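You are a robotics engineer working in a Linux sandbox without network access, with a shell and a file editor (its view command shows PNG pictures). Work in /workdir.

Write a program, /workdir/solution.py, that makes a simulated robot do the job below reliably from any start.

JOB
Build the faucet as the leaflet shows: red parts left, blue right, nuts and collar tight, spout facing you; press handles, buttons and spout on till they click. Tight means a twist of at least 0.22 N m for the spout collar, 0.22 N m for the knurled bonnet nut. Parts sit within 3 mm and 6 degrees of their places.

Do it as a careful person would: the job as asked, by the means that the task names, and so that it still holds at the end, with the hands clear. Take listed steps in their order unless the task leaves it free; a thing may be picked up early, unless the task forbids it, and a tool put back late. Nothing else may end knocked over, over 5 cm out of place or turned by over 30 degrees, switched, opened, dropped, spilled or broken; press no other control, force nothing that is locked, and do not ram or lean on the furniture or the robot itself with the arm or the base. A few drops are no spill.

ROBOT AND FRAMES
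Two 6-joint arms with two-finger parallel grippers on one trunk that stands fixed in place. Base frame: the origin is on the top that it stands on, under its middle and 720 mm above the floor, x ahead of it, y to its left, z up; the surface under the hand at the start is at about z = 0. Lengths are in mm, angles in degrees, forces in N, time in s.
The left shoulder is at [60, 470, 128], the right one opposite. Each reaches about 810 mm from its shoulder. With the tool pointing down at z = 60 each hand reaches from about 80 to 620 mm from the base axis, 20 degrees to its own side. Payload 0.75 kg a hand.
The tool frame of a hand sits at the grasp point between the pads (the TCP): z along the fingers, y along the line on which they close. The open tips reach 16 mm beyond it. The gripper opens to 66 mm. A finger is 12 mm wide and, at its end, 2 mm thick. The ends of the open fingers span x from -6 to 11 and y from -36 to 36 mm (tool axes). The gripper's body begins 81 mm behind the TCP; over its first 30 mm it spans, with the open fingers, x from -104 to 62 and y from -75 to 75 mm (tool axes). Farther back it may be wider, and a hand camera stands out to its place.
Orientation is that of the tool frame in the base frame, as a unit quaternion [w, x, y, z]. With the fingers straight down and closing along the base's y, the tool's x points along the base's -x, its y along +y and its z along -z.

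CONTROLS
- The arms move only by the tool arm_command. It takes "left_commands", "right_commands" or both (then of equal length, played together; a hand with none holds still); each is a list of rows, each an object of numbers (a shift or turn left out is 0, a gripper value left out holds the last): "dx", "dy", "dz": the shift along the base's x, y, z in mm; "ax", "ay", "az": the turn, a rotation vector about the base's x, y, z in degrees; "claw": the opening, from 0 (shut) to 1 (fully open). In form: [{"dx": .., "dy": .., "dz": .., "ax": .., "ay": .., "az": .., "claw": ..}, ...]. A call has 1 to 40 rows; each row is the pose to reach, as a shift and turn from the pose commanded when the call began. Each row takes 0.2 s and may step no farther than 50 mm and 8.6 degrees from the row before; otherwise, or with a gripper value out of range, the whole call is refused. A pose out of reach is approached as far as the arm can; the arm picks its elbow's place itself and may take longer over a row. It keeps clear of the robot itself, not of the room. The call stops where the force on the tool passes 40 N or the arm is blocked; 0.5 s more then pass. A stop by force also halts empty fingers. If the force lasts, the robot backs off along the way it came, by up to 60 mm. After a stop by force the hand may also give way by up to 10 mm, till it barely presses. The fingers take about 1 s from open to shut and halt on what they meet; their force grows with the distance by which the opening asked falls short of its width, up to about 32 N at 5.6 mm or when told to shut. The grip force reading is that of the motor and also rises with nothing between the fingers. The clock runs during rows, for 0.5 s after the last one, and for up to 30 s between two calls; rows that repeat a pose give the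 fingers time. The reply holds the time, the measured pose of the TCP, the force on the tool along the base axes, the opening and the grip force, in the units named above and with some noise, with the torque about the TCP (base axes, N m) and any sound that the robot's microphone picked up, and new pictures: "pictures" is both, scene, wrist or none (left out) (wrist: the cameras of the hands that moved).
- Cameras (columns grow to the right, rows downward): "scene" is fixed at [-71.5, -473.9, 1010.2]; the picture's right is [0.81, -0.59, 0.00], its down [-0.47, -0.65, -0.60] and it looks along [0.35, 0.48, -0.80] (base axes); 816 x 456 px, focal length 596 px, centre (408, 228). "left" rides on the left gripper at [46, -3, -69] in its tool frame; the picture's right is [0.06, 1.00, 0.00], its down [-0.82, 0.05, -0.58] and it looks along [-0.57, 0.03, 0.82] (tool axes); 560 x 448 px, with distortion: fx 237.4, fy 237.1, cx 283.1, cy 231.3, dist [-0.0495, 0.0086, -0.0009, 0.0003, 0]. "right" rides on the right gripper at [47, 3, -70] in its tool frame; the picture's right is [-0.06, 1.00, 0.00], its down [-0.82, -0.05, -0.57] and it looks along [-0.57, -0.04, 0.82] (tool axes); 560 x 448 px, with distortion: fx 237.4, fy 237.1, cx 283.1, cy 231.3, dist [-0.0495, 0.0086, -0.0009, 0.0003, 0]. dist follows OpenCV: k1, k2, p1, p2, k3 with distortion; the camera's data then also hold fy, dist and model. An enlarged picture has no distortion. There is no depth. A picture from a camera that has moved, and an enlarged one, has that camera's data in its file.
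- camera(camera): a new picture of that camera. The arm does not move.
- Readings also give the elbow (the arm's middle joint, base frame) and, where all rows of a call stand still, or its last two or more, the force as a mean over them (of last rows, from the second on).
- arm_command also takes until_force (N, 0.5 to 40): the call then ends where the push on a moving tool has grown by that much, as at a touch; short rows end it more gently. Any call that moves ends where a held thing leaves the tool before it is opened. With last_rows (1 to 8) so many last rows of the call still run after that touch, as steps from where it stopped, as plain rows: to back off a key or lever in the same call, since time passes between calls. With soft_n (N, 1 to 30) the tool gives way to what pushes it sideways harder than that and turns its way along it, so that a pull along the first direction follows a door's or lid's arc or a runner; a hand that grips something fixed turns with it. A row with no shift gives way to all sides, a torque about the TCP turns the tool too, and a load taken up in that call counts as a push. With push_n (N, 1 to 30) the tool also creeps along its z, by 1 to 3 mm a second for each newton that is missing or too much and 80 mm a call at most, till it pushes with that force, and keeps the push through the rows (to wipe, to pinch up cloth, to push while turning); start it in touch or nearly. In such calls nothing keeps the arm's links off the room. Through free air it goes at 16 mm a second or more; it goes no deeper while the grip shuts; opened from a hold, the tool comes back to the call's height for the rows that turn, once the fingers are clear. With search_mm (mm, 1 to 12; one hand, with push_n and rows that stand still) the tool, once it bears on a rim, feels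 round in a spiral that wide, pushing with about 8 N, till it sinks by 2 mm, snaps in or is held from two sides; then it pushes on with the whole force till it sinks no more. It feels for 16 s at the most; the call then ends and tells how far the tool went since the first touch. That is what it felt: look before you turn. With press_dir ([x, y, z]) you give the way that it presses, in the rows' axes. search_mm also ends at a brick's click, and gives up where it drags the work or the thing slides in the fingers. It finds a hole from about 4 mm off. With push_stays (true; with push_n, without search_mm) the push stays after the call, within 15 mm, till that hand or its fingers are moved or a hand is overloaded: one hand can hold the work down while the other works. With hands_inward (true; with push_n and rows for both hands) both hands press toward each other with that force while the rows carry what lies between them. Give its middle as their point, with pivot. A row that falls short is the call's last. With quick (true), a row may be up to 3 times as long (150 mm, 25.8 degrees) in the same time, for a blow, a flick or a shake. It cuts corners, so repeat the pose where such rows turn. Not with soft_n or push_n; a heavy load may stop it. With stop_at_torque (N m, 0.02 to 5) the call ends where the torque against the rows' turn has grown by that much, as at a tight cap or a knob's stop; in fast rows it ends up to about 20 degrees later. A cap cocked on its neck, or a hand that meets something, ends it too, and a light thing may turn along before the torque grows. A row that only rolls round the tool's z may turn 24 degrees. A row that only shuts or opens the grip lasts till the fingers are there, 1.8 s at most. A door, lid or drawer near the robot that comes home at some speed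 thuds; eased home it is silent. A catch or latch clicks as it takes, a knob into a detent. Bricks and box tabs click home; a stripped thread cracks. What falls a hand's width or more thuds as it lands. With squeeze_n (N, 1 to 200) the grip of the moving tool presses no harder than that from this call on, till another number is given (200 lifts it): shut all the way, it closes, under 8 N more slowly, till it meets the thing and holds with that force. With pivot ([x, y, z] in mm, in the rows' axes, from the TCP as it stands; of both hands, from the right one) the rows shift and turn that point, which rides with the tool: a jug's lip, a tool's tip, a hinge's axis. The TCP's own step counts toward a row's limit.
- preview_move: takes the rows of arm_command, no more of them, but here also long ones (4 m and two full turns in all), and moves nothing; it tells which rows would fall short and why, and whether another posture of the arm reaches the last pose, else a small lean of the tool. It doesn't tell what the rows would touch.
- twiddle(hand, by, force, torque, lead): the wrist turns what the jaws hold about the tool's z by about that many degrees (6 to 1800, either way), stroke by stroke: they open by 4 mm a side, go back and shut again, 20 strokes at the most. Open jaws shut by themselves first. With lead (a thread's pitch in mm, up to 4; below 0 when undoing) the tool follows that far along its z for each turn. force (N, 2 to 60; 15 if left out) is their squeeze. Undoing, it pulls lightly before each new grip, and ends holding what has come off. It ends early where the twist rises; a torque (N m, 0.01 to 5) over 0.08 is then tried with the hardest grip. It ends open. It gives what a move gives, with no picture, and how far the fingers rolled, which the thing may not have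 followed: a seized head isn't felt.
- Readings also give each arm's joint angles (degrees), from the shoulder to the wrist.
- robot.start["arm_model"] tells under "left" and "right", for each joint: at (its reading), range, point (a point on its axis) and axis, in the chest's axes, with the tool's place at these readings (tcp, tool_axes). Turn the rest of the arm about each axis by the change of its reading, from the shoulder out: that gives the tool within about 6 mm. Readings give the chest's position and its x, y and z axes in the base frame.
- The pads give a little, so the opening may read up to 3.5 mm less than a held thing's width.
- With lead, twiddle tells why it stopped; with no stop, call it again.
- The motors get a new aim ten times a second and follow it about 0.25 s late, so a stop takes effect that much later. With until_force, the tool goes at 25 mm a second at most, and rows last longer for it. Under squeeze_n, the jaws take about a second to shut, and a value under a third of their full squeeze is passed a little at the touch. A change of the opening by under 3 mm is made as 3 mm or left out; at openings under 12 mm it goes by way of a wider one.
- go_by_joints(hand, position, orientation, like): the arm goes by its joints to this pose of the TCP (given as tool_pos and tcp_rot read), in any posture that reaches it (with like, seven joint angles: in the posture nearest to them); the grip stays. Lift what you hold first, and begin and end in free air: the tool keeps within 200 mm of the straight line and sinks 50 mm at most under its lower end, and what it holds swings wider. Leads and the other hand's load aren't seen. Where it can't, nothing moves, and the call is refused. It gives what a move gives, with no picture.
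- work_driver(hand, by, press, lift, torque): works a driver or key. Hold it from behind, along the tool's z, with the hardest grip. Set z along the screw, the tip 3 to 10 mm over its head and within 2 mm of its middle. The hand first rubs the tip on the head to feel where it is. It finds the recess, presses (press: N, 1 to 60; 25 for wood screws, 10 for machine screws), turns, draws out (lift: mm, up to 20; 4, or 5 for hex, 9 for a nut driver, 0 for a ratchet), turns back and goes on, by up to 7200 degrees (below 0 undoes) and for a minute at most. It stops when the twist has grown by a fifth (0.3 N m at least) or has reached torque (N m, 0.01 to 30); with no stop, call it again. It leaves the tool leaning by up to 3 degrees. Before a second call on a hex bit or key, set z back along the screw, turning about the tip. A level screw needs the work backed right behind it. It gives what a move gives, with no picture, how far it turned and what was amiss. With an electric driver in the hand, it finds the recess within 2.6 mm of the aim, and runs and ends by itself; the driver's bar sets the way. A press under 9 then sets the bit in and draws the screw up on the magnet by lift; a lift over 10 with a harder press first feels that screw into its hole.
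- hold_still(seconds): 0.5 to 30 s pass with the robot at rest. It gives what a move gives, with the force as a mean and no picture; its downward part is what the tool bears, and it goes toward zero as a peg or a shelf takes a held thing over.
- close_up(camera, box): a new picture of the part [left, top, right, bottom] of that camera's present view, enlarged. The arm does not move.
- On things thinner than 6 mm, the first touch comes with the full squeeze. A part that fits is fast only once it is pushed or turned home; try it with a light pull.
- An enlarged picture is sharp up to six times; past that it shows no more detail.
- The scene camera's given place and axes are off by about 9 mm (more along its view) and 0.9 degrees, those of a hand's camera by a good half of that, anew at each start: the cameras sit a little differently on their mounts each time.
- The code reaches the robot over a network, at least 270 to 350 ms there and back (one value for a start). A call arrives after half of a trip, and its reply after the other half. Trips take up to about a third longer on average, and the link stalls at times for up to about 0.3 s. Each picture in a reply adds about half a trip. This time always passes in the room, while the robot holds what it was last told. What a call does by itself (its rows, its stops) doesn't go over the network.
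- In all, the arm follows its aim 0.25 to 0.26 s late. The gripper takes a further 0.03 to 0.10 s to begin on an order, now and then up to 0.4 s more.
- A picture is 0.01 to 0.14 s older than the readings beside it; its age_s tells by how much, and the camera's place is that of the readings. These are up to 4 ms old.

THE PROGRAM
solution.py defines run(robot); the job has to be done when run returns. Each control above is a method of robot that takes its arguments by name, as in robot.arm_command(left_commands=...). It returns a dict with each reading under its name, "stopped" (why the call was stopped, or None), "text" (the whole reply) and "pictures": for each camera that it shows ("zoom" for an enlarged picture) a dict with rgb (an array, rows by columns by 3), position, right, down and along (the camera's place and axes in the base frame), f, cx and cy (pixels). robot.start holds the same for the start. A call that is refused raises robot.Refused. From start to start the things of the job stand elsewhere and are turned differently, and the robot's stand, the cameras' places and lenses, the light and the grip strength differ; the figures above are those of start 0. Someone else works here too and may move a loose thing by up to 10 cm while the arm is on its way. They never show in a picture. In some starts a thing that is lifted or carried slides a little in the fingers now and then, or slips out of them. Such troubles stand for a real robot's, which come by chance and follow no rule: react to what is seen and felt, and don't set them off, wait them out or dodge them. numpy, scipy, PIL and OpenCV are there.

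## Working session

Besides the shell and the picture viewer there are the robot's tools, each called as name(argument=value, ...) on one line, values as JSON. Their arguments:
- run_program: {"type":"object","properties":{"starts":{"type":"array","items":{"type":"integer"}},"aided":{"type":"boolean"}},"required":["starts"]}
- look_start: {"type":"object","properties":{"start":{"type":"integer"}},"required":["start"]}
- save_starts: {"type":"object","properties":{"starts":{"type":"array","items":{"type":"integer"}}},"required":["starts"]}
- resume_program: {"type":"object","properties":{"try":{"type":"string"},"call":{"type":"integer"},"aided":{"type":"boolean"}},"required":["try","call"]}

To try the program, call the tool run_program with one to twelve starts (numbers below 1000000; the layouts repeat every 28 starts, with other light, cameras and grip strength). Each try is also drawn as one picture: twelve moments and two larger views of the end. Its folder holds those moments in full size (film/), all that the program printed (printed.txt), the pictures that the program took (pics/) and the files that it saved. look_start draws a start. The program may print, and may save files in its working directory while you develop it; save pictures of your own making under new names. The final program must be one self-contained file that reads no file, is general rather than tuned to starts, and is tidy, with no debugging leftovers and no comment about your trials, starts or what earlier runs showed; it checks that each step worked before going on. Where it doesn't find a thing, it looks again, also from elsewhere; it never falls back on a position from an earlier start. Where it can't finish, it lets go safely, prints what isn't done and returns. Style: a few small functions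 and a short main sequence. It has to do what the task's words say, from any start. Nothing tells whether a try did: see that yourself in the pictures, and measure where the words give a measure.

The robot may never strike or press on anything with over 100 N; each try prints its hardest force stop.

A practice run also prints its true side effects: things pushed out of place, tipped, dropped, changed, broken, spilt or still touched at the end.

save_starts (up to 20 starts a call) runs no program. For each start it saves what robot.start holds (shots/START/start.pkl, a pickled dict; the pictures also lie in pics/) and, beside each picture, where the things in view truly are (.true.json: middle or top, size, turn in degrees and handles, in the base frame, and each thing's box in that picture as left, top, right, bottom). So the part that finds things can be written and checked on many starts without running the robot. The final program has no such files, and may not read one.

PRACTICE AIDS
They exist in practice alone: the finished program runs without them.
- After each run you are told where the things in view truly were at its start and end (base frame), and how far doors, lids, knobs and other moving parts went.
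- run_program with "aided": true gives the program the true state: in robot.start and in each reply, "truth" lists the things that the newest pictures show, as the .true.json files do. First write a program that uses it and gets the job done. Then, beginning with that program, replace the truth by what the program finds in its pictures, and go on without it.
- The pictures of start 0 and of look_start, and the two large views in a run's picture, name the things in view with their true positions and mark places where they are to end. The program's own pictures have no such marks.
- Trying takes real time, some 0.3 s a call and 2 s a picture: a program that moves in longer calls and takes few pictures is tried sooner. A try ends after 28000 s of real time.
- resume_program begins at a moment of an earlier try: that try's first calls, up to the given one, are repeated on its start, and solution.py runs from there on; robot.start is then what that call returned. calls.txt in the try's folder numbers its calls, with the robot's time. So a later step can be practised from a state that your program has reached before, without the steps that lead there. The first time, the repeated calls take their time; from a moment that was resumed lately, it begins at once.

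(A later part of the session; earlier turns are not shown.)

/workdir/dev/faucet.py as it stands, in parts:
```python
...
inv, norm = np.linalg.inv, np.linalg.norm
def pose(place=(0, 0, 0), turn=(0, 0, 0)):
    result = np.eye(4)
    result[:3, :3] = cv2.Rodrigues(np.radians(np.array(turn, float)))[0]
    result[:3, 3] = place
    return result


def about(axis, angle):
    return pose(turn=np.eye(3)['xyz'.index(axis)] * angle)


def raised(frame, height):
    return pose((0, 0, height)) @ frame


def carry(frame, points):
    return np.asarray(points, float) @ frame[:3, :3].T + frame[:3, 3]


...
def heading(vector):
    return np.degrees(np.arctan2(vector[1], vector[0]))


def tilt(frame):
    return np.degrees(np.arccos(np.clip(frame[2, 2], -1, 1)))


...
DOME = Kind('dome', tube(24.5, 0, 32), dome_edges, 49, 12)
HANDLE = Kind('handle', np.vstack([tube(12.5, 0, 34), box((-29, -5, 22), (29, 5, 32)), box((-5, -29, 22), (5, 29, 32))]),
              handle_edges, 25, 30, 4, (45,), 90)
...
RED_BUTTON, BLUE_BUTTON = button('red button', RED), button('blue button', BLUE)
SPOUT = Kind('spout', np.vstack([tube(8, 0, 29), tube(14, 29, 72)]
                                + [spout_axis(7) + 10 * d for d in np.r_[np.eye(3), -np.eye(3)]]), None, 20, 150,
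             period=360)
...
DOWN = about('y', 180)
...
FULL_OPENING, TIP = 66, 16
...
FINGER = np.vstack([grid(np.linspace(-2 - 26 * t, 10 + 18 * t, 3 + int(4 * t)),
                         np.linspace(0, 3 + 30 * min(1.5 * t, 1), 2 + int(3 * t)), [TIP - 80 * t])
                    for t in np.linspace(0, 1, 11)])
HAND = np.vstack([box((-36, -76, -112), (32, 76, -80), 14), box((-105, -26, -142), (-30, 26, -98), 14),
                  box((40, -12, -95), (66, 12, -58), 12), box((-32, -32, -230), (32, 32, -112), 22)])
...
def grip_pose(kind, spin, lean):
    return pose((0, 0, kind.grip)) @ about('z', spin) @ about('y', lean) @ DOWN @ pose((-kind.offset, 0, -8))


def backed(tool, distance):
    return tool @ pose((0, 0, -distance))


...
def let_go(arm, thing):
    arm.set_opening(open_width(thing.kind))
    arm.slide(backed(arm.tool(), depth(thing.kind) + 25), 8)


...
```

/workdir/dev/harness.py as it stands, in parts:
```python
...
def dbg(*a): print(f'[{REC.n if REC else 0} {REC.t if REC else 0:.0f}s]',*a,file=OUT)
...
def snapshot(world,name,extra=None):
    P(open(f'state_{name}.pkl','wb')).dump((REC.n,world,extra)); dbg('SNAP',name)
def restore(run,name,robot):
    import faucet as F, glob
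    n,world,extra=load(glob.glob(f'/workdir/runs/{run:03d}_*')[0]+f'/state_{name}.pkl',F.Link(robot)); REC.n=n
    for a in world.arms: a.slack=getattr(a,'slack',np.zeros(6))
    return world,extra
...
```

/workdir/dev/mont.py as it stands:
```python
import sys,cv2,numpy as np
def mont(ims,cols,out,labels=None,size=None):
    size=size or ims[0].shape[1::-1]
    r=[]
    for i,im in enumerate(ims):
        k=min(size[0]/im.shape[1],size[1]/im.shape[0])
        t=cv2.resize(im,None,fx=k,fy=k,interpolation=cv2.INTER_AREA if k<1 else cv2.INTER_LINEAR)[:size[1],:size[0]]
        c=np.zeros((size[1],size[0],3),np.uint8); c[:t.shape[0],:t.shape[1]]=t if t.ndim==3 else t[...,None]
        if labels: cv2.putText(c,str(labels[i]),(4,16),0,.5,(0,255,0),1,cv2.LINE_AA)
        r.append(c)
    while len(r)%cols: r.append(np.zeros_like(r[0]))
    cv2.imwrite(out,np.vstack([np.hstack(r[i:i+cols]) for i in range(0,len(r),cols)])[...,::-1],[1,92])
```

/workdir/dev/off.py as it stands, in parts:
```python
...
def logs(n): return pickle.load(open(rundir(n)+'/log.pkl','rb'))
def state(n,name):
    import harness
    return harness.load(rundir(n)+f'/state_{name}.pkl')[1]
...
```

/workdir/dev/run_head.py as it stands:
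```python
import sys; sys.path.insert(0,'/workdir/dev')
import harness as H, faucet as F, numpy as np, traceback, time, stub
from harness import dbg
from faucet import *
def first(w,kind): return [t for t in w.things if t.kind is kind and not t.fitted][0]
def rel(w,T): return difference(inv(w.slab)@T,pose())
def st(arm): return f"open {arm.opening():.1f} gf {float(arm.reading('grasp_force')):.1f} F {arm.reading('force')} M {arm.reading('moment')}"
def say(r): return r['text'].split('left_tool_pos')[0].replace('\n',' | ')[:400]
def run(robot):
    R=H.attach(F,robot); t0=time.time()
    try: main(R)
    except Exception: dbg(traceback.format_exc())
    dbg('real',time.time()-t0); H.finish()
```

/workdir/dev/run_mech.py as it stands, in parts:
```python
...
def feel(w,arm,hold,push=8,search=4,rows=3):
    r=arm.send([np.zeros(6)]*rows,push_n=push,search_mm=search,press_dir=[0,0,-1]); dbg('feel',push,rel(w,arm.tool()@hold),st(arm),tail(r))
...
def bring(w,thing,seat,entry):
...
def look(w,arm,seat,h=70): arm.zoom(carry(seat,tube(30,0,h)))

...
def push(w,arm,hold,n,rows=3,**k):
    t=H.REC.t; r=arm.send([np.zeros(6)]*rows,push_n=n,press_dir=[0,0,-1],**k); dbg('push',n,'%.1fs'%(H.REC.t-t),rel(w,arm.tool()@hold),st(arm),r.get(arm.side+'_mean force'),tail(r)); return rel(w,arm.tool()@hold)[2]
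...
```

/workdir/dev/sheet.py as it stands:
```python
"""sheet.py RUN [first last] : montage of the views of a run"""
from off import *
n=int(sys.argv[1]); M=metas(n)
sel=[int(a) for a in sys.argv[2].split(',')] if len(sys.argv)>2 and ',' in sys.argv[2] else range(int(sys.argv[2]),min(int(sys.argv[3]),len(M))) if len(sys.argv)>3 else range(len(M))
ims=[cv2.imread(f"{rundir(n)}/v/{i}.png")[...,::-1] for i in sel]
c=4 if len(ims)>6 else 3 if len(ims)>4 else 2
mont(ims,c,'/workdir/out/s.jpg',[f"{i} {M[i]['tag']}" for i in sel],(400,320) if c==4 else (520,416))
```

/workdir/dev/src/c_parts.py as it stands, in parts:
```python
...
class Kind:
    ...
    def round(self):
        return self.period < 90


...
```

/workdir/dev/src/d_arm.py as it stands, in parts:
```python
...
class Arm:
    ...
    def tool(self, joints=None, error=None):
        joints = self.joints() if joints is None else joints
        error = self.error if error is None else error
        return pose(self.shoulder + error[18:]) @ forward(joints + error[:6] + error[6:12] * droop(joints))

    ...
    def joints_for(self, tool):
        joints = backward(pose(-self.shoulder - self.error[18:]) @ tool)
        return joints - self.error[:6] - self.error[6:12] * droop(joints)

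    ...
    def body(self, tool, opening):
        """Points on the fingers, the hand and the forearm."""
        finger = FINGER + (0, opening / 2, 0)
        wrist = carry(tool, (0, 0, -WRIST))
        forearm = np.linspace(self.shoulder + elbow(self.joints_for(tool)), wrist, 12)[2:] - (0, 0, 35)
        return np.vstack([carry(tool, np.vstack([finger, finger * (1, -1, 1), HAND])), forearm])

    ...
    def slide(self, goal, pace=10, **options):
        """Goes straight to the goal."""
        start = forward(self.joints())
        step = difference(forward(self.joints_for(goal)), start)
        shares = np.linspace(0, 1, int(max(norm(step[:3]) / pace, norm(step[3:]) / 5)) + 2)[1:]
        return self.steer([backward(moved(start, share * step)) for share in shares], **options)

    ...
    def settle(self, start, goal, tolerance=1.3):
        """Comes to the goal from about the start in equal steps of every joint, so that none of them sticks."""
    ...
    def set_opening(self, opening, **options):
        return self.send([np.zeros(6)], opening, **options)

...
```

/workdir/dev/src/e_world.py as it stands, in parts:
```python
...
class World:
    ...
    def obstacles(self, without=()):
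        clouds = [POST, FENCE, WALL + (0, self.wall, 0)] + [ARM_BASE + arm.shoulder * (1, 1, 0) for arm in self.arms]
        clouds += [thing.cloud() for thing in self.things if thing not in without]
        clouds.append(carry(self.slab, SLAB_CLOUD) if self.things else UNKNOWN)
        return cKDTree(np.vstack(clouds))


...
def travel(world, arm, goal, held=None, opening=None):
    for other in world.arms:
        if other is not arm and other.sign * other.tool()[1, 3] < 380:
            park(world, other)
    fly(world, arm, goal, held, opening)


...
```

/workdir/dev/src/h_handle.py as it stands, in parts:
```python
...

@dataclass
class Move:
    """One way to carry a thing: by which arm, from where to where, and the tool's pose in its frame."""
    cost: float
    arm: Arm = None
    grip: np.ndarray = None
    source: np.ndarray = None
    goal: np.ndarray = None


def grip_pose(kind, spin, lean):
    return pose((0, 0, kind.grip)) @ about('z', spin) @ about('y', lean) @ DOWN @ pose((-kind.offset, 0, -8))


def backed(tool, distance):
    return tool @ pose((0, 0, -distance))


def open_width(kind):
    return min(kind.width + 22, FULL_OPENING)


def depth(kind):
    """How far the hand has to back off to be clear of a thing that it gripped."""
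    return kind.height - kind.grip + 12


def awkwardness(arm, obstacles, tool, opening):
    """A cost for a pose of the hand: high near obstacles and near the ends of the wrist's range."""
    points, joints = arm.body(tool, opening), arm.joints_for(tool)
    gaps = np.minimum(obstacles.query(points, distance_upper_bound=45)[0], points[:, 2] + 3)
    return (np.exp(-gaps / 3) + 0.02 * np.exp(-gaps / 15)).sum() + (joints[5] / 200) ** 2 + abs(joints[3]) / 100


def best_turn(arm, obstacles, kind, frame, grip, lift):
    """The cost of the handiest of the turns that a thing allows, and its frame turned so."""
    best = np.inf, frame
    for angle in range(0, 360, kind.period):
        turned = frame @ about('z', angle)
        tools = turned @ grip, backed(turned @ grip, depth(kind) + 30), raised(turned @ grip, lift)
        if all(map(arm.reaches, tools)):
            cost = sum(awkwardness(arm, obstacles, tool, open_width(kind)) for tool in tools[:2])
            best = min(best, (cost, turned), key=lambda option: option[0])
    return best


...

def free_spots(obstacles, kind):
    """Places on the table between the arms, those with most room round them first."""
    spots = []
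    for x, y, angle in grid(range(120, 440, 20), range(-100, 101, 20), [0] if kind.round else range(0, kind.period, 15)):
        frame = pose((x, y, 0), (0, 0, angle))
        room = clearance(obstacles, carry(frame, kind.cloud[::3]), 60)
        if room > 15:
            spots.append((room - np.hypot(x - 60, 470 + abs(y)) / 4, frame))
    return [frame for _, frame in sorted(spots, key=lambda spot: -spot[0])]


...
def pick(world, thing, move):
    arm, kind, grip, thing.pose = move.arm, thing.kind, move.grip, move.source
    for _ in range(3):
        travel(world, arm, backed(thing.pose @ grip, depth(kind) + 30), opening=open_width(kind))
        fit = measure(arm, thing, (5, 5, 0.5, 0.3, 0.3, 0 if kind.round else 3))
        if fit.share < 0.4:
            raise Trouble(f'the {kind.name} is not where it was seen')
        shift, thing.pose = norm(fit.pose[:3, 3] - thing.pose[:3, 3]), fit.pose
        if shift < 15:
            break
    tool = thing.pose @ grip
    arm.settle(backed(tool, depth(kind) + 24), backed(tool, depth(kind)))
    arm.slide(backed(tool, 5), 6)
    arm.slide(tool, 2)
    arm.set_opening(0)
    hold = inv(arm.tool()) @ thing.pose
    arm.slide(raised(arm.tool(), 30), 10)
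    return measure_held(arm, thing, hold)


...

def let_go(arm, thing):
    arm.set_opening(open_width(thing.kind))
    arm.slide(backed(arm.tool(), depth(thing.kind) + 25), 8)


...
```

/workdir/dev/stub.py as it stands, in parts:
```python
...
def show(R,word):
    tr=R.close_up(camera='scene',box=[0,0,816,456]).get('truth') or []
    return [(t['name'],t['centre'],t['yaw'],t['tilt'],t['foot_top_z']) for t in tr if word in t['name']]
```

```bash
cd /workdir && cat runs/020_start0/dbg.txt; dev/py dev/sheet.py 20
```

```text
[349 1224s]       slide [  0.08  -4.76 -14.49] miss [ 0.67  0.57  3.5  -0.18 -0.12  0.06]
[353 1229s]    settle 3 [ 0.1   0.26 -1.53  0.06 -0.29  0.06]
[354 1231s]       slide [ -0.1   -0.26 -22.47] miss [-0.58 -0.91  0.56 -0.06  0.2  -0.46]
[355 1233s]       slide [  0.58   0.91 -12.56] miss [-0.56 -0.97 -0.03 -0.09  0.06 -0.19]
[357 1234s] closed open 48.5 gf 32.0 F [ 0.4 -1.6  4.5] M [0.16 0.22 0.02] [-0.46 99.4  12.78 -0.04 -0.01  0.16] [('handle dome', [285.0, 159.0, 83.0], -121.0, 5, [64.0, 101.0]), ('handle dome', [285.0, -40.0, 82.0], -180.0, 10, [60.0, 104.0])]
[358 1238s] push 6 3.3s [-0.14 99.02 12.26 -0.2  -0.13  0.26] open 48.3 gf 31.2 F [ 2.4 -2.2 10.5] M [0.3  0.24 0.02] [1.54, -1.99, 9.32] []
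[359 1238s] [('handle dome', [285.0, 159.0, 83.0], -121.0, 3, [65.0, 101.0]), ('handle dome', [285.0, -40.0, 82.0], -180.0, 10, [60.0, 104.0])]
[361 1241s] open [('handle dome', [285.0, 159.0, 82.0], -121.0, 7, [62.0, 102.0]), ('handle dome', [285.0, -40.0, 82.0], -180.0, 10, [60.0, 104.0])]
[362 1244s]       slide [ 0.28  1.   71.65] miss [-0.81  1.27 -2.5   0.5   0.14 -0.29]
[368 1253s]    settle 3 [-0.21  0.5  -1.74  0.02  0.26 -0.27]
[369 1255s]       slide [  0.21  -0.5  -22.26] miss [-0.53 -0.8   0.86 -0.17  0.01  0.3 ]
[370 1257s]       slide [  0.53   0.8  -12.86] miss [-0.33 -0.37  0.36 -0.28 -0.19 -0.34]
[372 1259s] closed open 48.1 gf 31.7 F [-3.4  4.5  2.4] M [-0.22 -0.21 -0.01] [-0.27 99.85 13.88 -0.38 -0.03 89.42] [('handle dome', [285.0, 159.0, 82.0], -121.0, 6, [63.0, 102.0]), ('handle dome', [285.0, -40.0, 82.0], -180.0, 10, [60.0, 104.0])]
[373 1262s] push 6 3.4s [ 0.44 99.21 13.48 -0.49 -0.01 89.52] open 48.1 gf 31.9 F [-2.1  1.9 10. ] M [0.17 0.09 0.01] [-1.41, 2.15, 9.35] []
[374 1262s] [('handle dome', [285.0, 159.0, 82.0], -121.0, 6, [63.0, 102.0]), ('handle dome', [285.0, -40.0, 82.0], -180.0, 10, [60.0, 104.0])]
[376 1265s] open [('handle dome', [285.0, 159.0, 82.0], -121.0, 7, [62.0, 102.0]), ('handle dome', [285.0, -40.0, 82.0], -180.0, 10, [60.0, 104.0])]
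[377 1268s]       slide [-0.25  0.88 70.46] miss [ 0.83  0.89 -5.16  0.69  0.03  0.46]
[378 1268s] real 19.505523204803467
```

View /workdir/out/s.jpg

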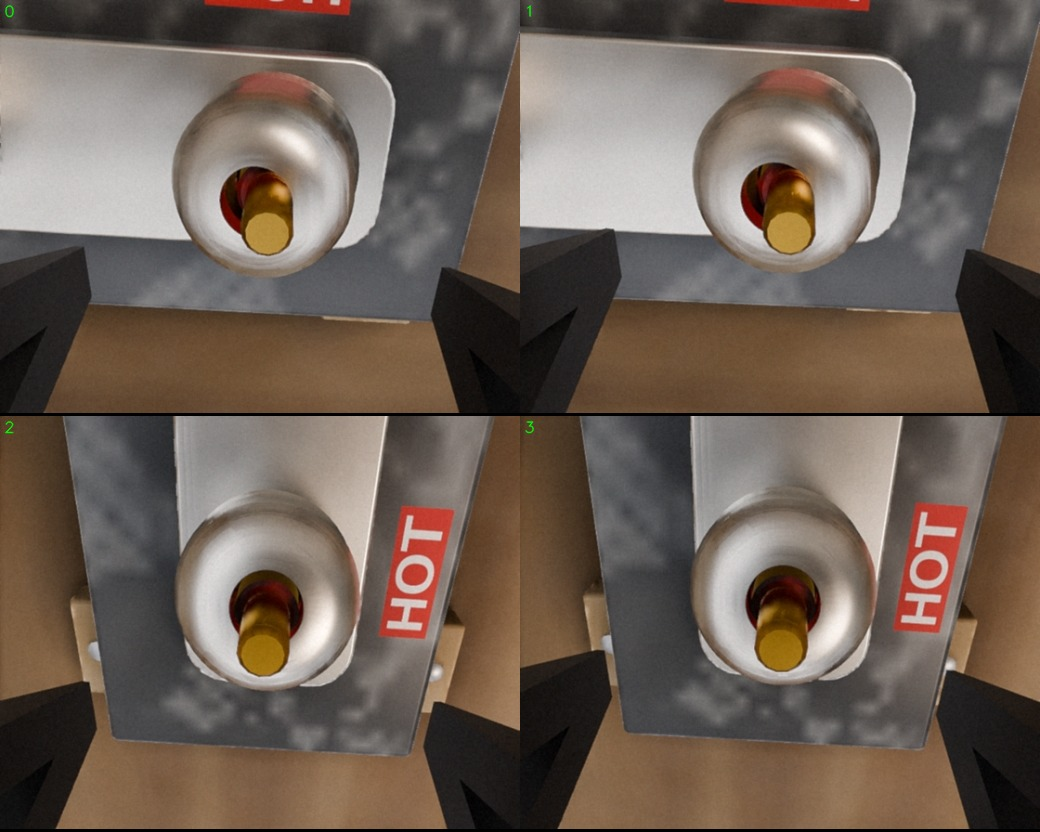

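```bash
cd /workdir && cat > /tmp/body.py <<'EOF'
def main(R):
    w,_=H.restore(19,'domes',R); arm=w.arms[0]
    t=[t for t in w.things if t.kind is DOME and t.pose[1,3]>100][0]
    for turn in (0,90,45):
        seat=w.slab@pose((0,100,12),(0,0,turn)); g=grip_pose(DOME,0,0); hold=inv(g); tool=raised(seat,5)@g
        travel(w,arm,backed(tool,70),opening=66)
        arm.settle(backed(tool,60),backed(tool,36)); arm.slide(backed(tool,12),6); arm.slide(tool,4)
        arm.set_opening(0); dbg('closed',st(arm),rel(w,arm.tool()@hold),stub.show(R,'dome')[:1]); look(w,arm,seat)
        feel(w,arm,hold,8,3); s=stub.show(R,'dome')[:1]; dbg(s); look(w,arm,seat)
        arm.set_opening(66); s=stub.show(R,'dome')[:1]; dbg('open',s)
        arm.slide(backed(tool,70)); look(w,arm,seat)
        if s[0][1][2]<80: break
EOF
cat dev/run_head.py dev/run_mech.py /tmp/body.py > solution.py
```

```text
(no output)
```

resume_program(try="019_start0", call=347, aided=true)

```text
start 0: the program ran to its end; ended at 1258 s after 17 calls; force stops 0; side effects: none; picture: runs/021_start0/film.png
truly, at the start (base frame, mm): faucet deck plate middle [337.0, 312.0, 6.0], turned 7.0 degrees; red valve cartridge middle [285.0, -239.0, 45.0], turned -23.0 degrees; handle dome middle [17.0, 174.0, 16.0], turned -166.0 degrees; blue valve cartridge middle [179.0, 49.0, 33.0], turned -166.0 degrees; handle dome middle [42.0, 336.0, 16.0], turned 7.0 degrees; spout collar middle [446.0, 408.0, 14.0], turned -158.0 degrees; knurled bonnet nut middle [410.0, 571.0, 10.0], turned 143.0 degrees; cross handle middle [514.0, -337.0, 17.0], turned -85.0 degrees; knurled bonnet nut middle [295.0, 464.0, 10.0], turned -134.0 degrees; cross handle middle [170.0, -38.0, 17.0], turned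 60.0 degrees; blue index button middle [451.0, -247.0, 9.0], turned -62.0 degrees; gooseneck spout middle [318.0, -328.0, 120.0], turned -31.0 degrees; faucet parts block middle [275.0, -236.0, 20.0], turned -121.0 degrees; leaflet middle [617.0, 107.0, 133.0], turned -92.0 degrees
truly, at the end (base frame, mm): faucet deck plate middle [284.0, 60.0, 56.0], turned -90.0 degrees; red valve cartridge middle [285.0, 160.0, 85.0], turned -33.0 degrees; handle dome middle [286.0, 160.0, 78.0], turned -122.0 degrees; blue valve cartridge middle [285.0, -41.0, 85.0], turned -159.0 degrees; handle dome middle [285.0, -40.0, 82.0], turned -180.0 degrees; spout collar middle [285.0, 60.0, 76.0], turned 4.0 degrees; knurled bonnet nut middle [285.0, 160.0, 73.0], turned 12.0 degrees; cross handle middle [514.0, -337.0, 17.0], turned -85.0 degrees; red index button middle [215.0, -369.0, 9.0], turned -102.0 degrees; knurled bonnet nut middle [285.0, -40.0, 77.0], turned 30.0 degrees; cross handle middle [170.0, -38.0, 17.0], turned 60.0 degrees; blue index button middle [451.0, -247.0, 9.0], turned -62.0 degrees; gooseneck spout middle [318.0, -328.0, 120.0], turned -31.0 degrees; leaflet middle [617.0, 107.0, 133.0], turned -92.0 degrees; faucet parts block middle [275.0, -236.0, 20.0], turned -121.0 degrees
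```

```bash
cd /workdir && grep -v slide runs/021_start0/dbg.txt; dev/py dev/sheet.py 21
```

```text
[352 1228s]    settle 3 [-0.21  0.39 -0.65 -0.03 -0.   -0.04]
[356 1233s] closed open 48.3 gf 32.1 F [-0.7  1.5  2.5] M [-0.06  0.03  0.02] [-1.84 99.93 15.05  0.32  0.35  0.71] [('handle dome', [285.0, 160.0, 83.0], -120.0, 4, [65.0, 101.0])]
[358 1252s] feel 8 [ -0.47 100.05   8.68  -0.71  -0.28  -0.35] open 48.1 gf 30.8 F [-0.6  0.  13.6] M [0.24 0.11 0.1 ] ['the left tool went since the first touch: [0.8, 0.2, -1.8]']
[359 1252s] [('handle dome', [286.0, 161.0, 78.0], -122.0, 1, [62.0, 95.0])]
[362 1255s] open [('handle dome', [286.0, 160.0, 78.0], -122.0, 0, [62.0, 94.0])]
[364 1258s] real 21.004923820495605
```

View /workdir/out/s.jpg

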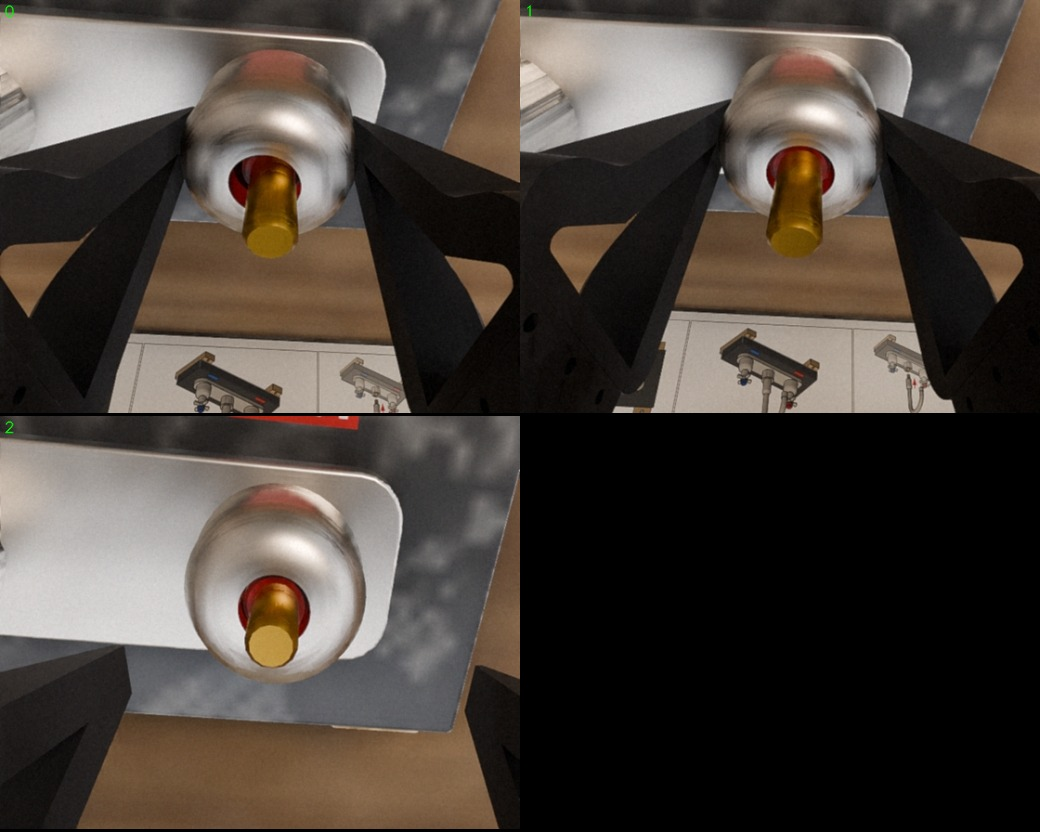

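```bash
cd /workdir && cat >> dev/run_mech.py <<'EOF'
def lower(w,arm,hold,seat,stop=0):
    for i in range(12):
        h=(inv(seat)@arm.tool()@hold)[2,3]
        if h<stop+1.5: return True
        aim=max(h-9,stop-1); arm.slide(raised(seat,aim)@inv(hold),3); h2=(inv(seat)@arm.tool()@hold)[2,3]; dbg('  lower',h,aim,h2,st(arm))
        if h2-aim>3: return False
EOF
cat > /tmp/body.py <<'EOF'
def main(R):
    w,_=H.restore(19,'domes',R); R.n=364
    t=[t for t in w.things if t.kind is HANDLE and t.pose[0,3]<300][0]
    arm,hold,seat=bring(w,t,w.slab@pose((0,100,44)),24)
    lower(w,arm,hold,seat); dbg(stub.show(R,'cross')); look(w,arm,seat,40)
    H.snapshot(w,'handle_on',(arm.side,hold,seat))
    feel(w,arm,hold,10,3); dbg(stub.show(R,'cross'))
    for n in (15,22,30):
        push(w,arm,hold,n,15); dbg(stub.show(R,'cross'))
    let_go(arm,t); t.pose=seat; t.fitted=True; dbg(stub.show(R,'cross')); look(w,arm,seat,40)
    H.snapshot(w,'handle')
    t=first(w,RED_BUTTON)
    arm,hold,seat=bring(w,t,w.slab@pose((0,100,67)),11)
    lower(w,arm,hold,seat); dbg(stub.show(R,'button')); look(w,arm,seat,20)
    H.snapshot(w,'button_on',(arm.side,hold,seat))
    feel(w,arm,hold,10,3); dbg(stub.show(R,'button'))
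    for n in (15,22):
        push(w,arm,hold,n,15); dbg(stub.show(R,'button'))
    let_go(arm,t); t.pose=seat; t.fitted=True; dbg(stub.show(R,'button')); look(w,arm,seat,20)
    H.snapshot(w,'button')
EOF
cat dev/run_head.py dev/run_mech.py /tmp/body.py > solution.py
```

```text
(no output)
```

resume_program(try="021_start0", call=364, aided=true)

```text
start 0: the program ran to its end; ended at 1435 s after 81 calls; force stops 0; side effects: none; picture: runs/022_start0/film.png
truly, at the start (base frame, mm): faucet deck plate middle [337.0, 312.0, 6.0], turned 7.0 degrees; red valve cartridge middle [285.0, -239.0, 45.0], turned -23.0 degrees; handle dome middle [17.0, 174.0, 16.0], turned -166.0 degrees; blue valve cartridge middle [179.0, 49.0, 33.0], turned -166.0 degrees; handle dome middle [42.0, 336.0, 16.0], turned 7.0 degrees; spout collar middle [446.0, 408.0, 14.0], turned -158.0 degrees; knurled bonnet nut middle [410.0, 571.0, 10.0], turned 143.0 degrees; cross handle middle [514.0, -337.0, 17.0], turned -85.0 degrees; knurled bonnet nut middle [295.0, 464.0, 10.0], turned -134.0 degrees; cross handle middle [170.0, -38.0, 17.0], turned 60.0 degrees; blue index button middle [451.0, -247.0, 9.0], turned -62.0 degrees; gooseneck spout middle [318.0, -328.0, 120.0], turned -31.0 degrees; faucet parts block middle [275.0, -236.0, 20.0], turned -121.0 degrees; leaflet middle [617.0, 107.0, 133.0], turned -92.0 degrees
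truly, at the end (base frame, mm): faucet deck plate middle [284.0, 60.0, 56.0], turned -90.0 degrees; red valve cartridge middle [285.0, 160.0, 85.0], turned -33.0 degrees; handle dome middle [286.0, 160.0, 78.0], turned -122.0 degrees; blue valve cartridge middle [285.0, -41.0, 85.0], turned -159.0 degrees; handle dome middle [285.0, -40.0, 82.0], turned -180.0 degrees; spout collar middle [285.0, 60.0, 76.0], turned 4.0 degrees; cross handle middle [514.0, -337.0, 17.0], turned -85.0 degrees; red index button middle [285.0, 160.0, 132.0], turned 147.0 degrees; knurled bonnet nut middle [285.0, -40.0, 77.0], turned 30.0 degrees; cross handle middle [285.0, 160.0, 113.0], turned 89.0 degrees; blue index button middle [451.0, -247.0, 9.0], turned -62.0 degrees; gooseneck spout middle [318.0, -328.0, 120.0], turned -31.0 degrees; leaflet middle [617.0, 107.0, 133.0], turned -92.0 degrees; faucet parts block middle [275.0, -236.0, 20.0], turned -121.0 degrees
```

```bash
cd /workdir && grep -v ' slide ' runs/022_start0/dbg.txt; dev/py dev/sheet.py 22
```

```text
[364 0s] PLAN handle left True cost 1.3 lean 0 [281.03 162.17  94.  ] 0.1s
[366 1263s]    fit v 0 handle_edges share 0.44 35 at [166.98 -36.22   1.82] moved [ 0.02  0.1   0.16 -0.04 -0.02 -0.04]
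[369 1269s]    settle 3 [-0.68 -1.    6.28 -0.77 -0.02  0.27]
[374 1275s]    fit v 1 handle_edges share 0.61 34 at [166.36 -36.91  26.74] moved [ 0.   -0.01  0.02  0.01 -0.   -0.03]
[374 1275s]    held fit [-0.17 -0.46 -0.29 -0.12 -0.25 -0.19]
[374 1275s] picked open 26.5 gf 31.3 F [-0.1 -2.  -7.9] M [-0.26 -0.09 -0.01] [ 0.06  0.69 -1.58 -0.12 -0.24 -0.19]
[376 1279s]    fit v 2 handle_edges share 0.62 34 at [281.47 156.31 158.63] moved [ 0.06  0.05  0.44 -0.01 -0.    0.01]
[376 1279s]    held fit [-0.46 -0.31 -0.09 -0.48 -0.51  0.51]
[379 1284s]    settle 3 [-0.1   0.    0.32 -0.05 -0.34 -0.27]
[379 1284s] over [  0.13  99.98  72.31   0.22  -0.3  -90.27] [ 0.06  0.69 -1.58 -0.12 -0.24 -0.19] open 26.2 gf 31.8 F [ 0.9 -1.1  3.6] M [ 0.23  0.06 -0.02]
[380 1286s]   lower 28.307263372802154 19.307263372802154 24.921253950366854 open 26.2 gf 31.5 F [ 2.1 -1.7 15. ] M [ 0.57  0.08 -0.02]
[381 1286s] [('cross handle', [514.0, -337.0, 17.0], -85.0, 0, [0.0, 34.0]), ('cross handle', [284.0, 157.0, 135.0], 89.0, 2, [116.0, 153.0])]
[382 1286s] SNAP handle_on
[383 1300s]   STOP arm_command stopped in row 3 (left hand): it sank and bears again, or is held from two sides; the commanded pose is now the measured one
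[383 1300s] feel 10 [  0.28 100.05  48.96  -1.3   -2.54 -90.01] open 26.2 gf 31.6 F [ 0.3 -0.5  4.9] M [ 0.25 -0.09 -0.05] ['the left tool went since the first touch: [0.1, 3.2, -20.1]', 'stopped in row 3 (left hand): it sank and bears again, or is held from two sides; the commanded pose is now the measured one']
[384 1300s] [('cross handle', [514.0, -337.0, 17.0], -85.0, 0, [0.0, 34.0]), ('cross handle', [285.0, 160.0, 115.0], 89.0, 1, [97.0, 132.0])]
[385 1304s] push 15 4.3s [  0.75  99.56  47.8   -1.56  -3.62 -89.95] open 26.2 gf 31.8 F [-3.1  4.1 16.8] M [ 0.65 -0.02 -0.04] [-2.96, 3.71, 16.93] ['heard: snap']
[386 1304s] [('cross handle', [514.0, -337.0, 17.0], -85.0, 0, [0.0, 34.0]), ('cross handle', [285.0, 160.0, 113.0], 89.0, 0, [96.0, 131.0])]
[387 1309s] push 22 4.4s [  0.85  99.39  47.66  -1.61  -3.95 -89.94] open 26.2 gf 32.0 F [-3.9  6.1 23.1] M [0.66 0.05 0.01] [-4.62, 6.12, 24.57] []
[388 1309s] [('cross handle', [514.0, -337.0, 17.0], -85.0, 0, [0.0, 34.0]), ('cross handle', [285.0, 160.0, 113.0], 89.0, 0, [96.0, 130.0])]
[389 1313s] push 30 4.4s [  0.99  99.17  47.6   -1.68  -4.39 -89.93] open 26.2 gf 32.6 F [-8.  10.3 32. ] M [ 0.86  0.19 -0.03] [-6.45, 8.71, 32.62] []
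[390 1313s] [('cross handle', [514.0, -337.0, 17.0], -85.0, 0, [0.0, 34.0]), ('cross handle', [285.0, 160.0, 113.0], 89.0, 0, [96.0, 130.0])]
[393 1318s] [('cross handle', [514.0, -337.0, 17.0], -85.0, 0, [0.0, 34.0]), ('cross handle', [285.0, 160.0, 113.0], 89.0, 0, [96.0, 130.0])]
[394 1318s] SNAP handle
[394 1318s] PLAN red button right False cost 9.9 lean 0 [140.  20.   0.] 5.4s
[397 1334s]    fit v 5 <lambda> share 0.55 18 at [ 215.02 -366.83    0.07] moved [ 0.08 -0.24  0.13 -0.    0.   -0.  ]
[400 1339s]    settle 3 [ 0.51  0.76  1.26 -0.03  0.03  0.22]
[405 1345s]    fit v 6 <lambda> share 0.71 12 at [ 217.02 -369.53   35.23] moved [ 0.06 -0.05  0.17  0.    0.    0.  ]
[405 1345s]    held fit [ 3.32  0.8  -4.12 -0.03 -0.1   0.  ]
[405 1345s] picked open 19.3 gf 31.6 F [ 0.6 -0.3 -7.2] M [ 0.11 -0.22  0.07] [-0.99 -0.64 -0.39 -0.22 -0.25 -0.15]
[408 1354s]    fit v 7 <lambda> share 0.53 9 at [135.97  18.1   26.35] moved [-0.08 -0.14  0.3   0.   -0.    0.  ]
[408 1354s]    held fit [ 3.35  0.98 -4.16 -0.32 -0.28 -0.  ]
[411 1360s]    settle 3 [ 0.87  0.22  4.65  0.29 -0.08  0.19]
[415 1366s] set down [0.9  0.32 0.   0.   0.   0.19] [('red index button', [143.0, 19.0, 9.0], 168.0, 0, [0.0, 19.0]), ('blue index button', [451.0, -247.0, 9.0], -62.0, 0, [0.0, 19.0])]
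[415 1366s] PLAN red button left True cost 2.0 lean 0 [281.03 162.17 117.  ] 0.4s
[418 1378s]    fit v 8 <lambda> share 0.67 22 at [139.73  20.26   2.15] moved [ 0.2  -0.18 -0.03  0.01 -0.   -0.  ]
[421 1384s]    settle 3 [ 1.1  -0.42  0.25 -0.01  0.04  0.2 ]
[426 1390s]    fit v 9 <lambda> share 0.88 15 at [137.18  20.06  32.12] moved [-0.13  0.12  0.36 -0.   -0.01  0.  ]
[426 1390s]    held fit [ 3.03 -0.14 -2.62  0.59 -0.07 -0.  ]
[426 1390s] picked open 19.3 gf 32.2 F [ 0.2 -0.7 -6.2] M [-0.24 -0.02  0.  ] [-1.76  0.31 -2.07 -0.22 -0.08 -0.59]
[428 1394s]    fit v 10 <lambda> share 0.76 13 at [278.71 160.96 164.1 ] moved [-0.27  0.15  0.63 -0.   -0.    0.  ]
[428 1394s]    held fit [ 3.21 -0.15 -2.91  0.11  0.19 -0.  ]
[431 1399s]    settle 3 [ 0.63 -0.8   1.34 -0.33 -0.51 -0.15]
[431 1399s] over [  0.85  99.05  83.32  -0.12  -0.61 -45.15] [-1.76  0.31 -2.07 -0.22 -0.08 -0.59] open 19.3 gf 31.8 F [ 1.4 -0.2  3.9] M [ 0.24  0.07 -0.09]
[432 1401s]   lower 16.32075678417433 7.320756784174328 8.427879174154082 open 19.3 gf 31.9 F [ 2.2 -1.2  8.5] M [ 0.33  0.09 -0.05]
[433 1403s]   lower 8.427879174154082 -0.5721208258459178 7.007944440515303 open 19.3 gf 32.1 F [-1.8  3.6 18.8] M [ 0.26  0.19 -0.06]
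[434 1403s] [('red index button', [285.0, 160.0, 132.0], 153.0, 0, [123.0, 141.0]), ('blue index button', [451.0, -247.0, 9.0], -62.0, 0, [0.0, 19.0])]
[435 1403s] SNAP button_on
[436 1421s] feel 10 [  1.04  99.54  72.74   0.11  -1.   -45.35] open 19.3 gf 31.9 F [-4.6  8.6 11.5] M [-0.05 -0.27 -0.01] ['the left tool went since the first touch: [0.0, -0.1, -0.8]']
[437 1421s] [('red index button', [285.0, 160.0, 132.0], 147.0, 0, [123.0, 141.0]), ('blue index button', [451.0, -247.0, 9.0], -62.0, 0, [0.0, 19.0])]
[438 1425s] push 15 4.3s [  1.19  99.32  72.24  -0.01  -0.8  -44.5 ] open 19.3 gf 31.7 F [-2.2  7.2 15.8] M [ 0.   -0.04 -0.01] [-2.27, 6.47, 18.48] []
[439 1425s] [('red index button', [285.0, 160.0, 132.0], 147.0, 0, [123.0, 141.0]), ('blue index button', [451.0, -247.0, 9.0], -62.0, 0, [0.0, 19.0])]
[440 1430s] push 22 4.4s [  1.55  99.    71.3   -0.17  -1.06 -44.4 ] open 19.3 gf 32.0 F [-0.5  2.8 26.1] M [ 0.44  0.3  -0.04] [-0.25, 4.0, 25.63] []
[441 1430s] [('red index button', [285.0, 160.0, 132.0], 147.0, 0, [123.0, 141.0]), ('blue index button', [451.0, -247.0, 9.0], -62.0, 0, [0.0, 19.0])]
[444 1434s] [('red index button', [285.0, 160.0, 132.0], 147.0, 0, [123.0, 141.0]), ('blue index button', [451.0, -247.0, 9.0], -62.0, 0, [0.0, 19.0])]
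[445 1434s] SNAP button
[445 1434s] real 89.65071630477905
```

View /workdir/out/s.jpg

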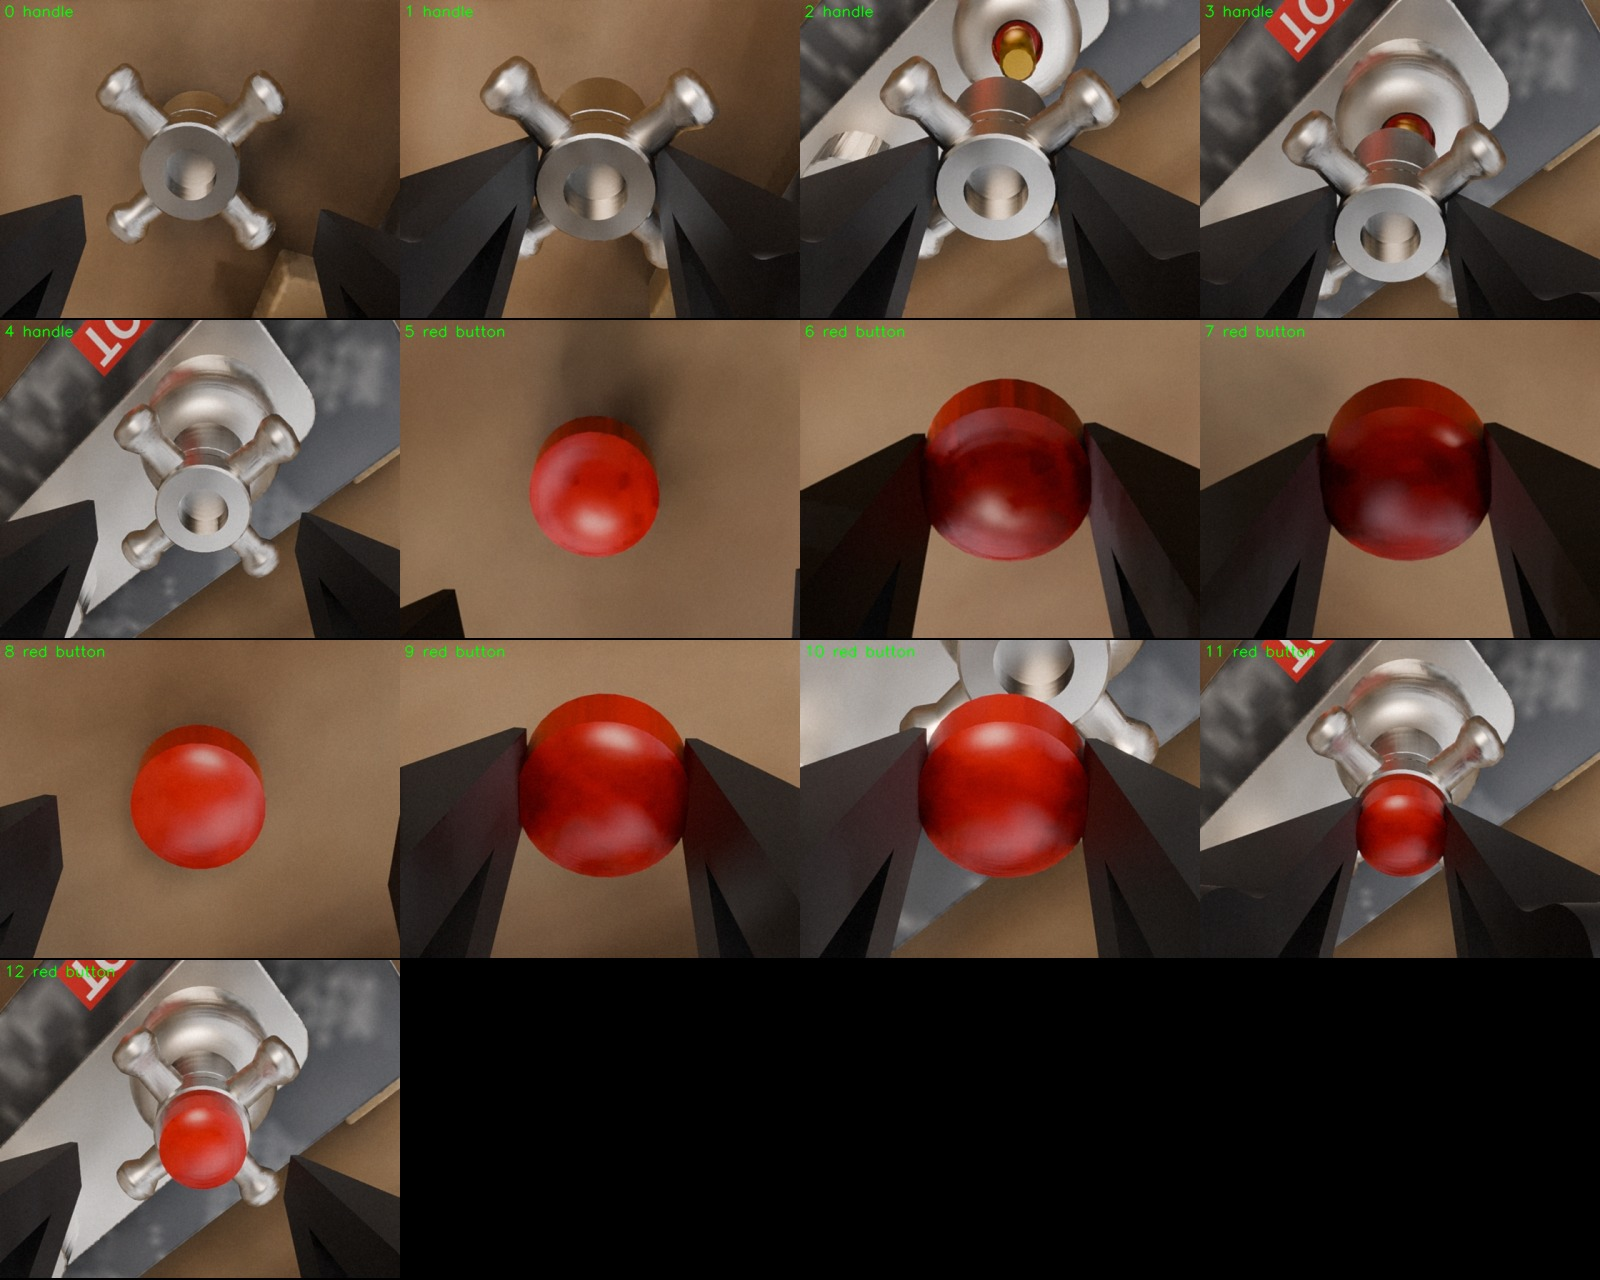

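```bash
cd /workdir && cat > /tmp/a.py <<'EOF'
from off import *
for run in (14,15,16,18,19,21,22):
  for n,name,kw,r in logs(run):
    if 'heard' in r: print(run,n,name,r['heard'])
EOF
dev/py /tmp/a.py; python3 - <<'EOF'
p='/workdir/dev/src/h_handle.py'; s=open(p).read()
a=s.index("@dataclass\nclass Move"); b=s.index("def free_spots")
s=s[:a]+'''@dataclass
class Grip:
    """The tool's pose in a thing's frame, how far the hand backs off to be clear of it, and a cost."""
    tool: np.ndarray
    depth: float
    cost: float


@dataclass
class Move:
    cost: float
    arm: Arm = None
    grip: Grip = None
    source: np.ndarray = None
    goal: np.ndarray = None


def backed(tool, distance):
    return tool @ pose((0, 0, -distance))


def open_width(kind):
    return min(kind.width + 24, FULL_OPENING)


def grip_on(kind, spin=0, lean=0, height=None):
    height = height or kind.grip
    tool = pose((0, 0, height)) @ about('z', spin) @ about('y', lean) @ DOWN @ pose((-kind.offset, 0, -8))
    return Grip(tool, 45 if kind is SPOUT and lean else kind.height - height + 12, abs(lean / 6) ** 1.5)


def grips(kind):
    if kind is SPOUT:
        return [grip_on(kind)] + [grip_on(kind, spin, lean, height) for lean, height in ((-36, 118), (-45, 112), (-55, 112))
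                                  for spin in (255, 270, 285, 300)]
    return [grip_on(kind, spin, lean) for lean in (0, 12, -12, 24, -24) for spin in kind.spins]


def awkwardness(arm, obstacles, tool, opening):
    """A cost for a pose of the hand: high near obstacles and near the ends of the wrist's range."""
    points, joints = arm.body(tool, opening), arm.joints_for(tool)
    gaps = np.minimum(obstacles.query(points, distance_upper_bound=45)[0], points[:, 2] + 3)
    return (np.exp(-gaps / 3) + 0.02 * np.exp(-gaps / 15)).sum() + (joints[5] / 200) ** 2 + abs(joints[3]) / 100


def best_turn(arm, obstacles, kind, frame, grip, lift):
    """The cost of the handiest of the turns that a thing allows, and its frame turned so."""
    best = np.inf, frame
    for angle in range(0, 360, kind.period):
        turned = frame @ about('z', angle)
        tools = turned @ grip.tool, backed(turned @ grip.tool, grip.depth + 25), raised(turned @ grip.tool, lift)
        if all(map(arm.reaches, tools)):
            cost = sum(awkwardness(arm, obstacles, tool, open_width(kind)) for tool in tools[:2])
            best = min(best, (cost, turned), key=lambda option: option[0])
    return best


def best_move(world, obstacles, kind, source, goal, lift):
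    best = Move(np.inf)
    for grip, arm in itertools.product(grips(kind), world.arms):
        if grip.cost < best.cost:
            (first, start), (second, end) = (best_turn(arm, obstacles, kind, *place) for place in
                                             ((source, grip, 45), (goal, grip, lift)))
            best = min(best, Move(grip.cost + first + second, arm, grip, start, end), key=lambda move: move.cost)
    return best


'''+s[b:]
s=s.replace("arm, kind, grip, thing.pose = move.arm, thing.kind, move.grip, move.source","arm, kind, grip, depth, thing.pose = move.arm, thing.kind, move.grip.tool, move.grip.depth, move.source")
s=s.replace("depth(kind) + 30","depth + 25").replace("depth(kind) + 24","depth + 24").replace("depth(kind)","depth")
s=s.replace("def let_go(arm, thing):","def let_go(arm, thing, depth=40):").replace("depth(thing.kind) + 25","depth + 25")
open(p,'w').write(s)
EOF
cat > /tmp/a.py <<'EOF'
from off import *
class L: pass
w=state(22,'button')
for a in w.arms: a.link=L()
sp=[t for t in w.things if t.kind is SPOUT][0]; sp.pose=pose((348,-275.5,10),(0,0,-121))@about('y',2)
obs=w.obstacles([sp]); own=cKDTree(SPOUT.cloud); arm=w.arms[1]
for g in grips(SPOUT):
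    f=FINGER+(0,22,0); P=np.vstack([f,f*(1,-1,1)]); Hh=HAND
    d=[min(own.query(carry(backed(g.tool,b),X))[0].min() for b in (0,10,20,30,45)) for X in (P,Hh)]
    seat=w.slab@pose((0,0,11),(0,0,180))
    print('wrist az %.0f lean %.0f z %.0f'%(heading(-g.tool[:,2]),180-tilt(g.tool),g.tool[2,3]),np.array(d),'%.1f %.1f'%(best_turn(arm,obs,SPOUT,sp.pose,g,45)[0],best_turn(arm,obs,SPOUT,seat,g,45)[0]),arm.joints_for(raised(sp.pose@g.tool,45)).round(),arm.joints_for(raised(seat@g.tool,45)).round())
EOF
dev/py /tmp/a.py
```

```text
22 385 arm_command snap
22 433 arm_command snap
wrist az -180 lean 0 z 158 [12.   20.95] 1.2 inf [ 32.  -5.  99.   2.  85. 152.] [  67.   48.   11.    1.  121. -114.]
wrist az 75 lean 36 z 127 [3.69 1.71] 1.5 0.2 [  14.    5.  100.   33.   93. -125.] [ 64.  19.  70.   8.  56. -14.]
wrist az 90 lean 36 z 127 [ 7.63 10.43] 1.5 0.5 [  17.   10.   93.   29.  100. -134.] [ 61.  22.  66.  20.  61. -35.]
wrist az 105 lean 36 z 127 [11.57 19.88] 1.5 0.8 [  20.   14.   87.   24.  106. -144.] [ 58.  26.  59.  28.  71. -52.]
wrist az 120 lean 36 z 127 [13.08 25.94] 1.6 0.9 [  24.   17.   83.   18.  112. -155.] [ 56.  34.  47.  33.  84. -65.]
wrist az 75 lean 45 z 120 [12.4   4.76] 1.6 0.3 [  11.    9.  100.   39.   97. -129.] [ 64.  15.  82.  13.  40. -19.]
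wrist az 90 lean 45 z 120 [12.17 24.57] 1.6 0.8 [  14.   15.   92.   34.  105. -137.] [ 59.  17.  78.  30.  48. -45.]
wrist az 105 lean 45 z 120 [12.4 30.2] 1.6 1.1 [  18.   19.   85.   28.  112. -146.] [ 56.  22.  70.  39.  61. -62.]
wrist az 120 lean 45 z 120 [13.38 34.59] inf 1.2 [  22.   23.   79.   21.  118. -155.] [ 53.  30.  58.  43.  75. -73.]
wrist az 75 lean 55 z 119 [12.42 18.83] 1.8 0.8 [   8.   14.   99.   46.  102. -132.] [ 63.  11.  92.  25.  24. -30.]
wrist az 90 lean 55 z 119 [12.18 39.54] 1.8 1.4 [  12.   19.   90.   39.  111. -138.] [ 58.  14.  88.  47.  37. -62.]
wrist az 105 lean 55 z 119 [12.42 43.58] inf 1.5 [  17.   24.   82.   33.  119. -146.] [ 53.  20.  79.  54.  54. -76.]
wrist az 120 lean 55 z 119 [13.37 46.32] inf 1.6 [  21.   28.   75.   25.  126. -154.] [ 51.  28.  67.  55.  71. -83.]
```

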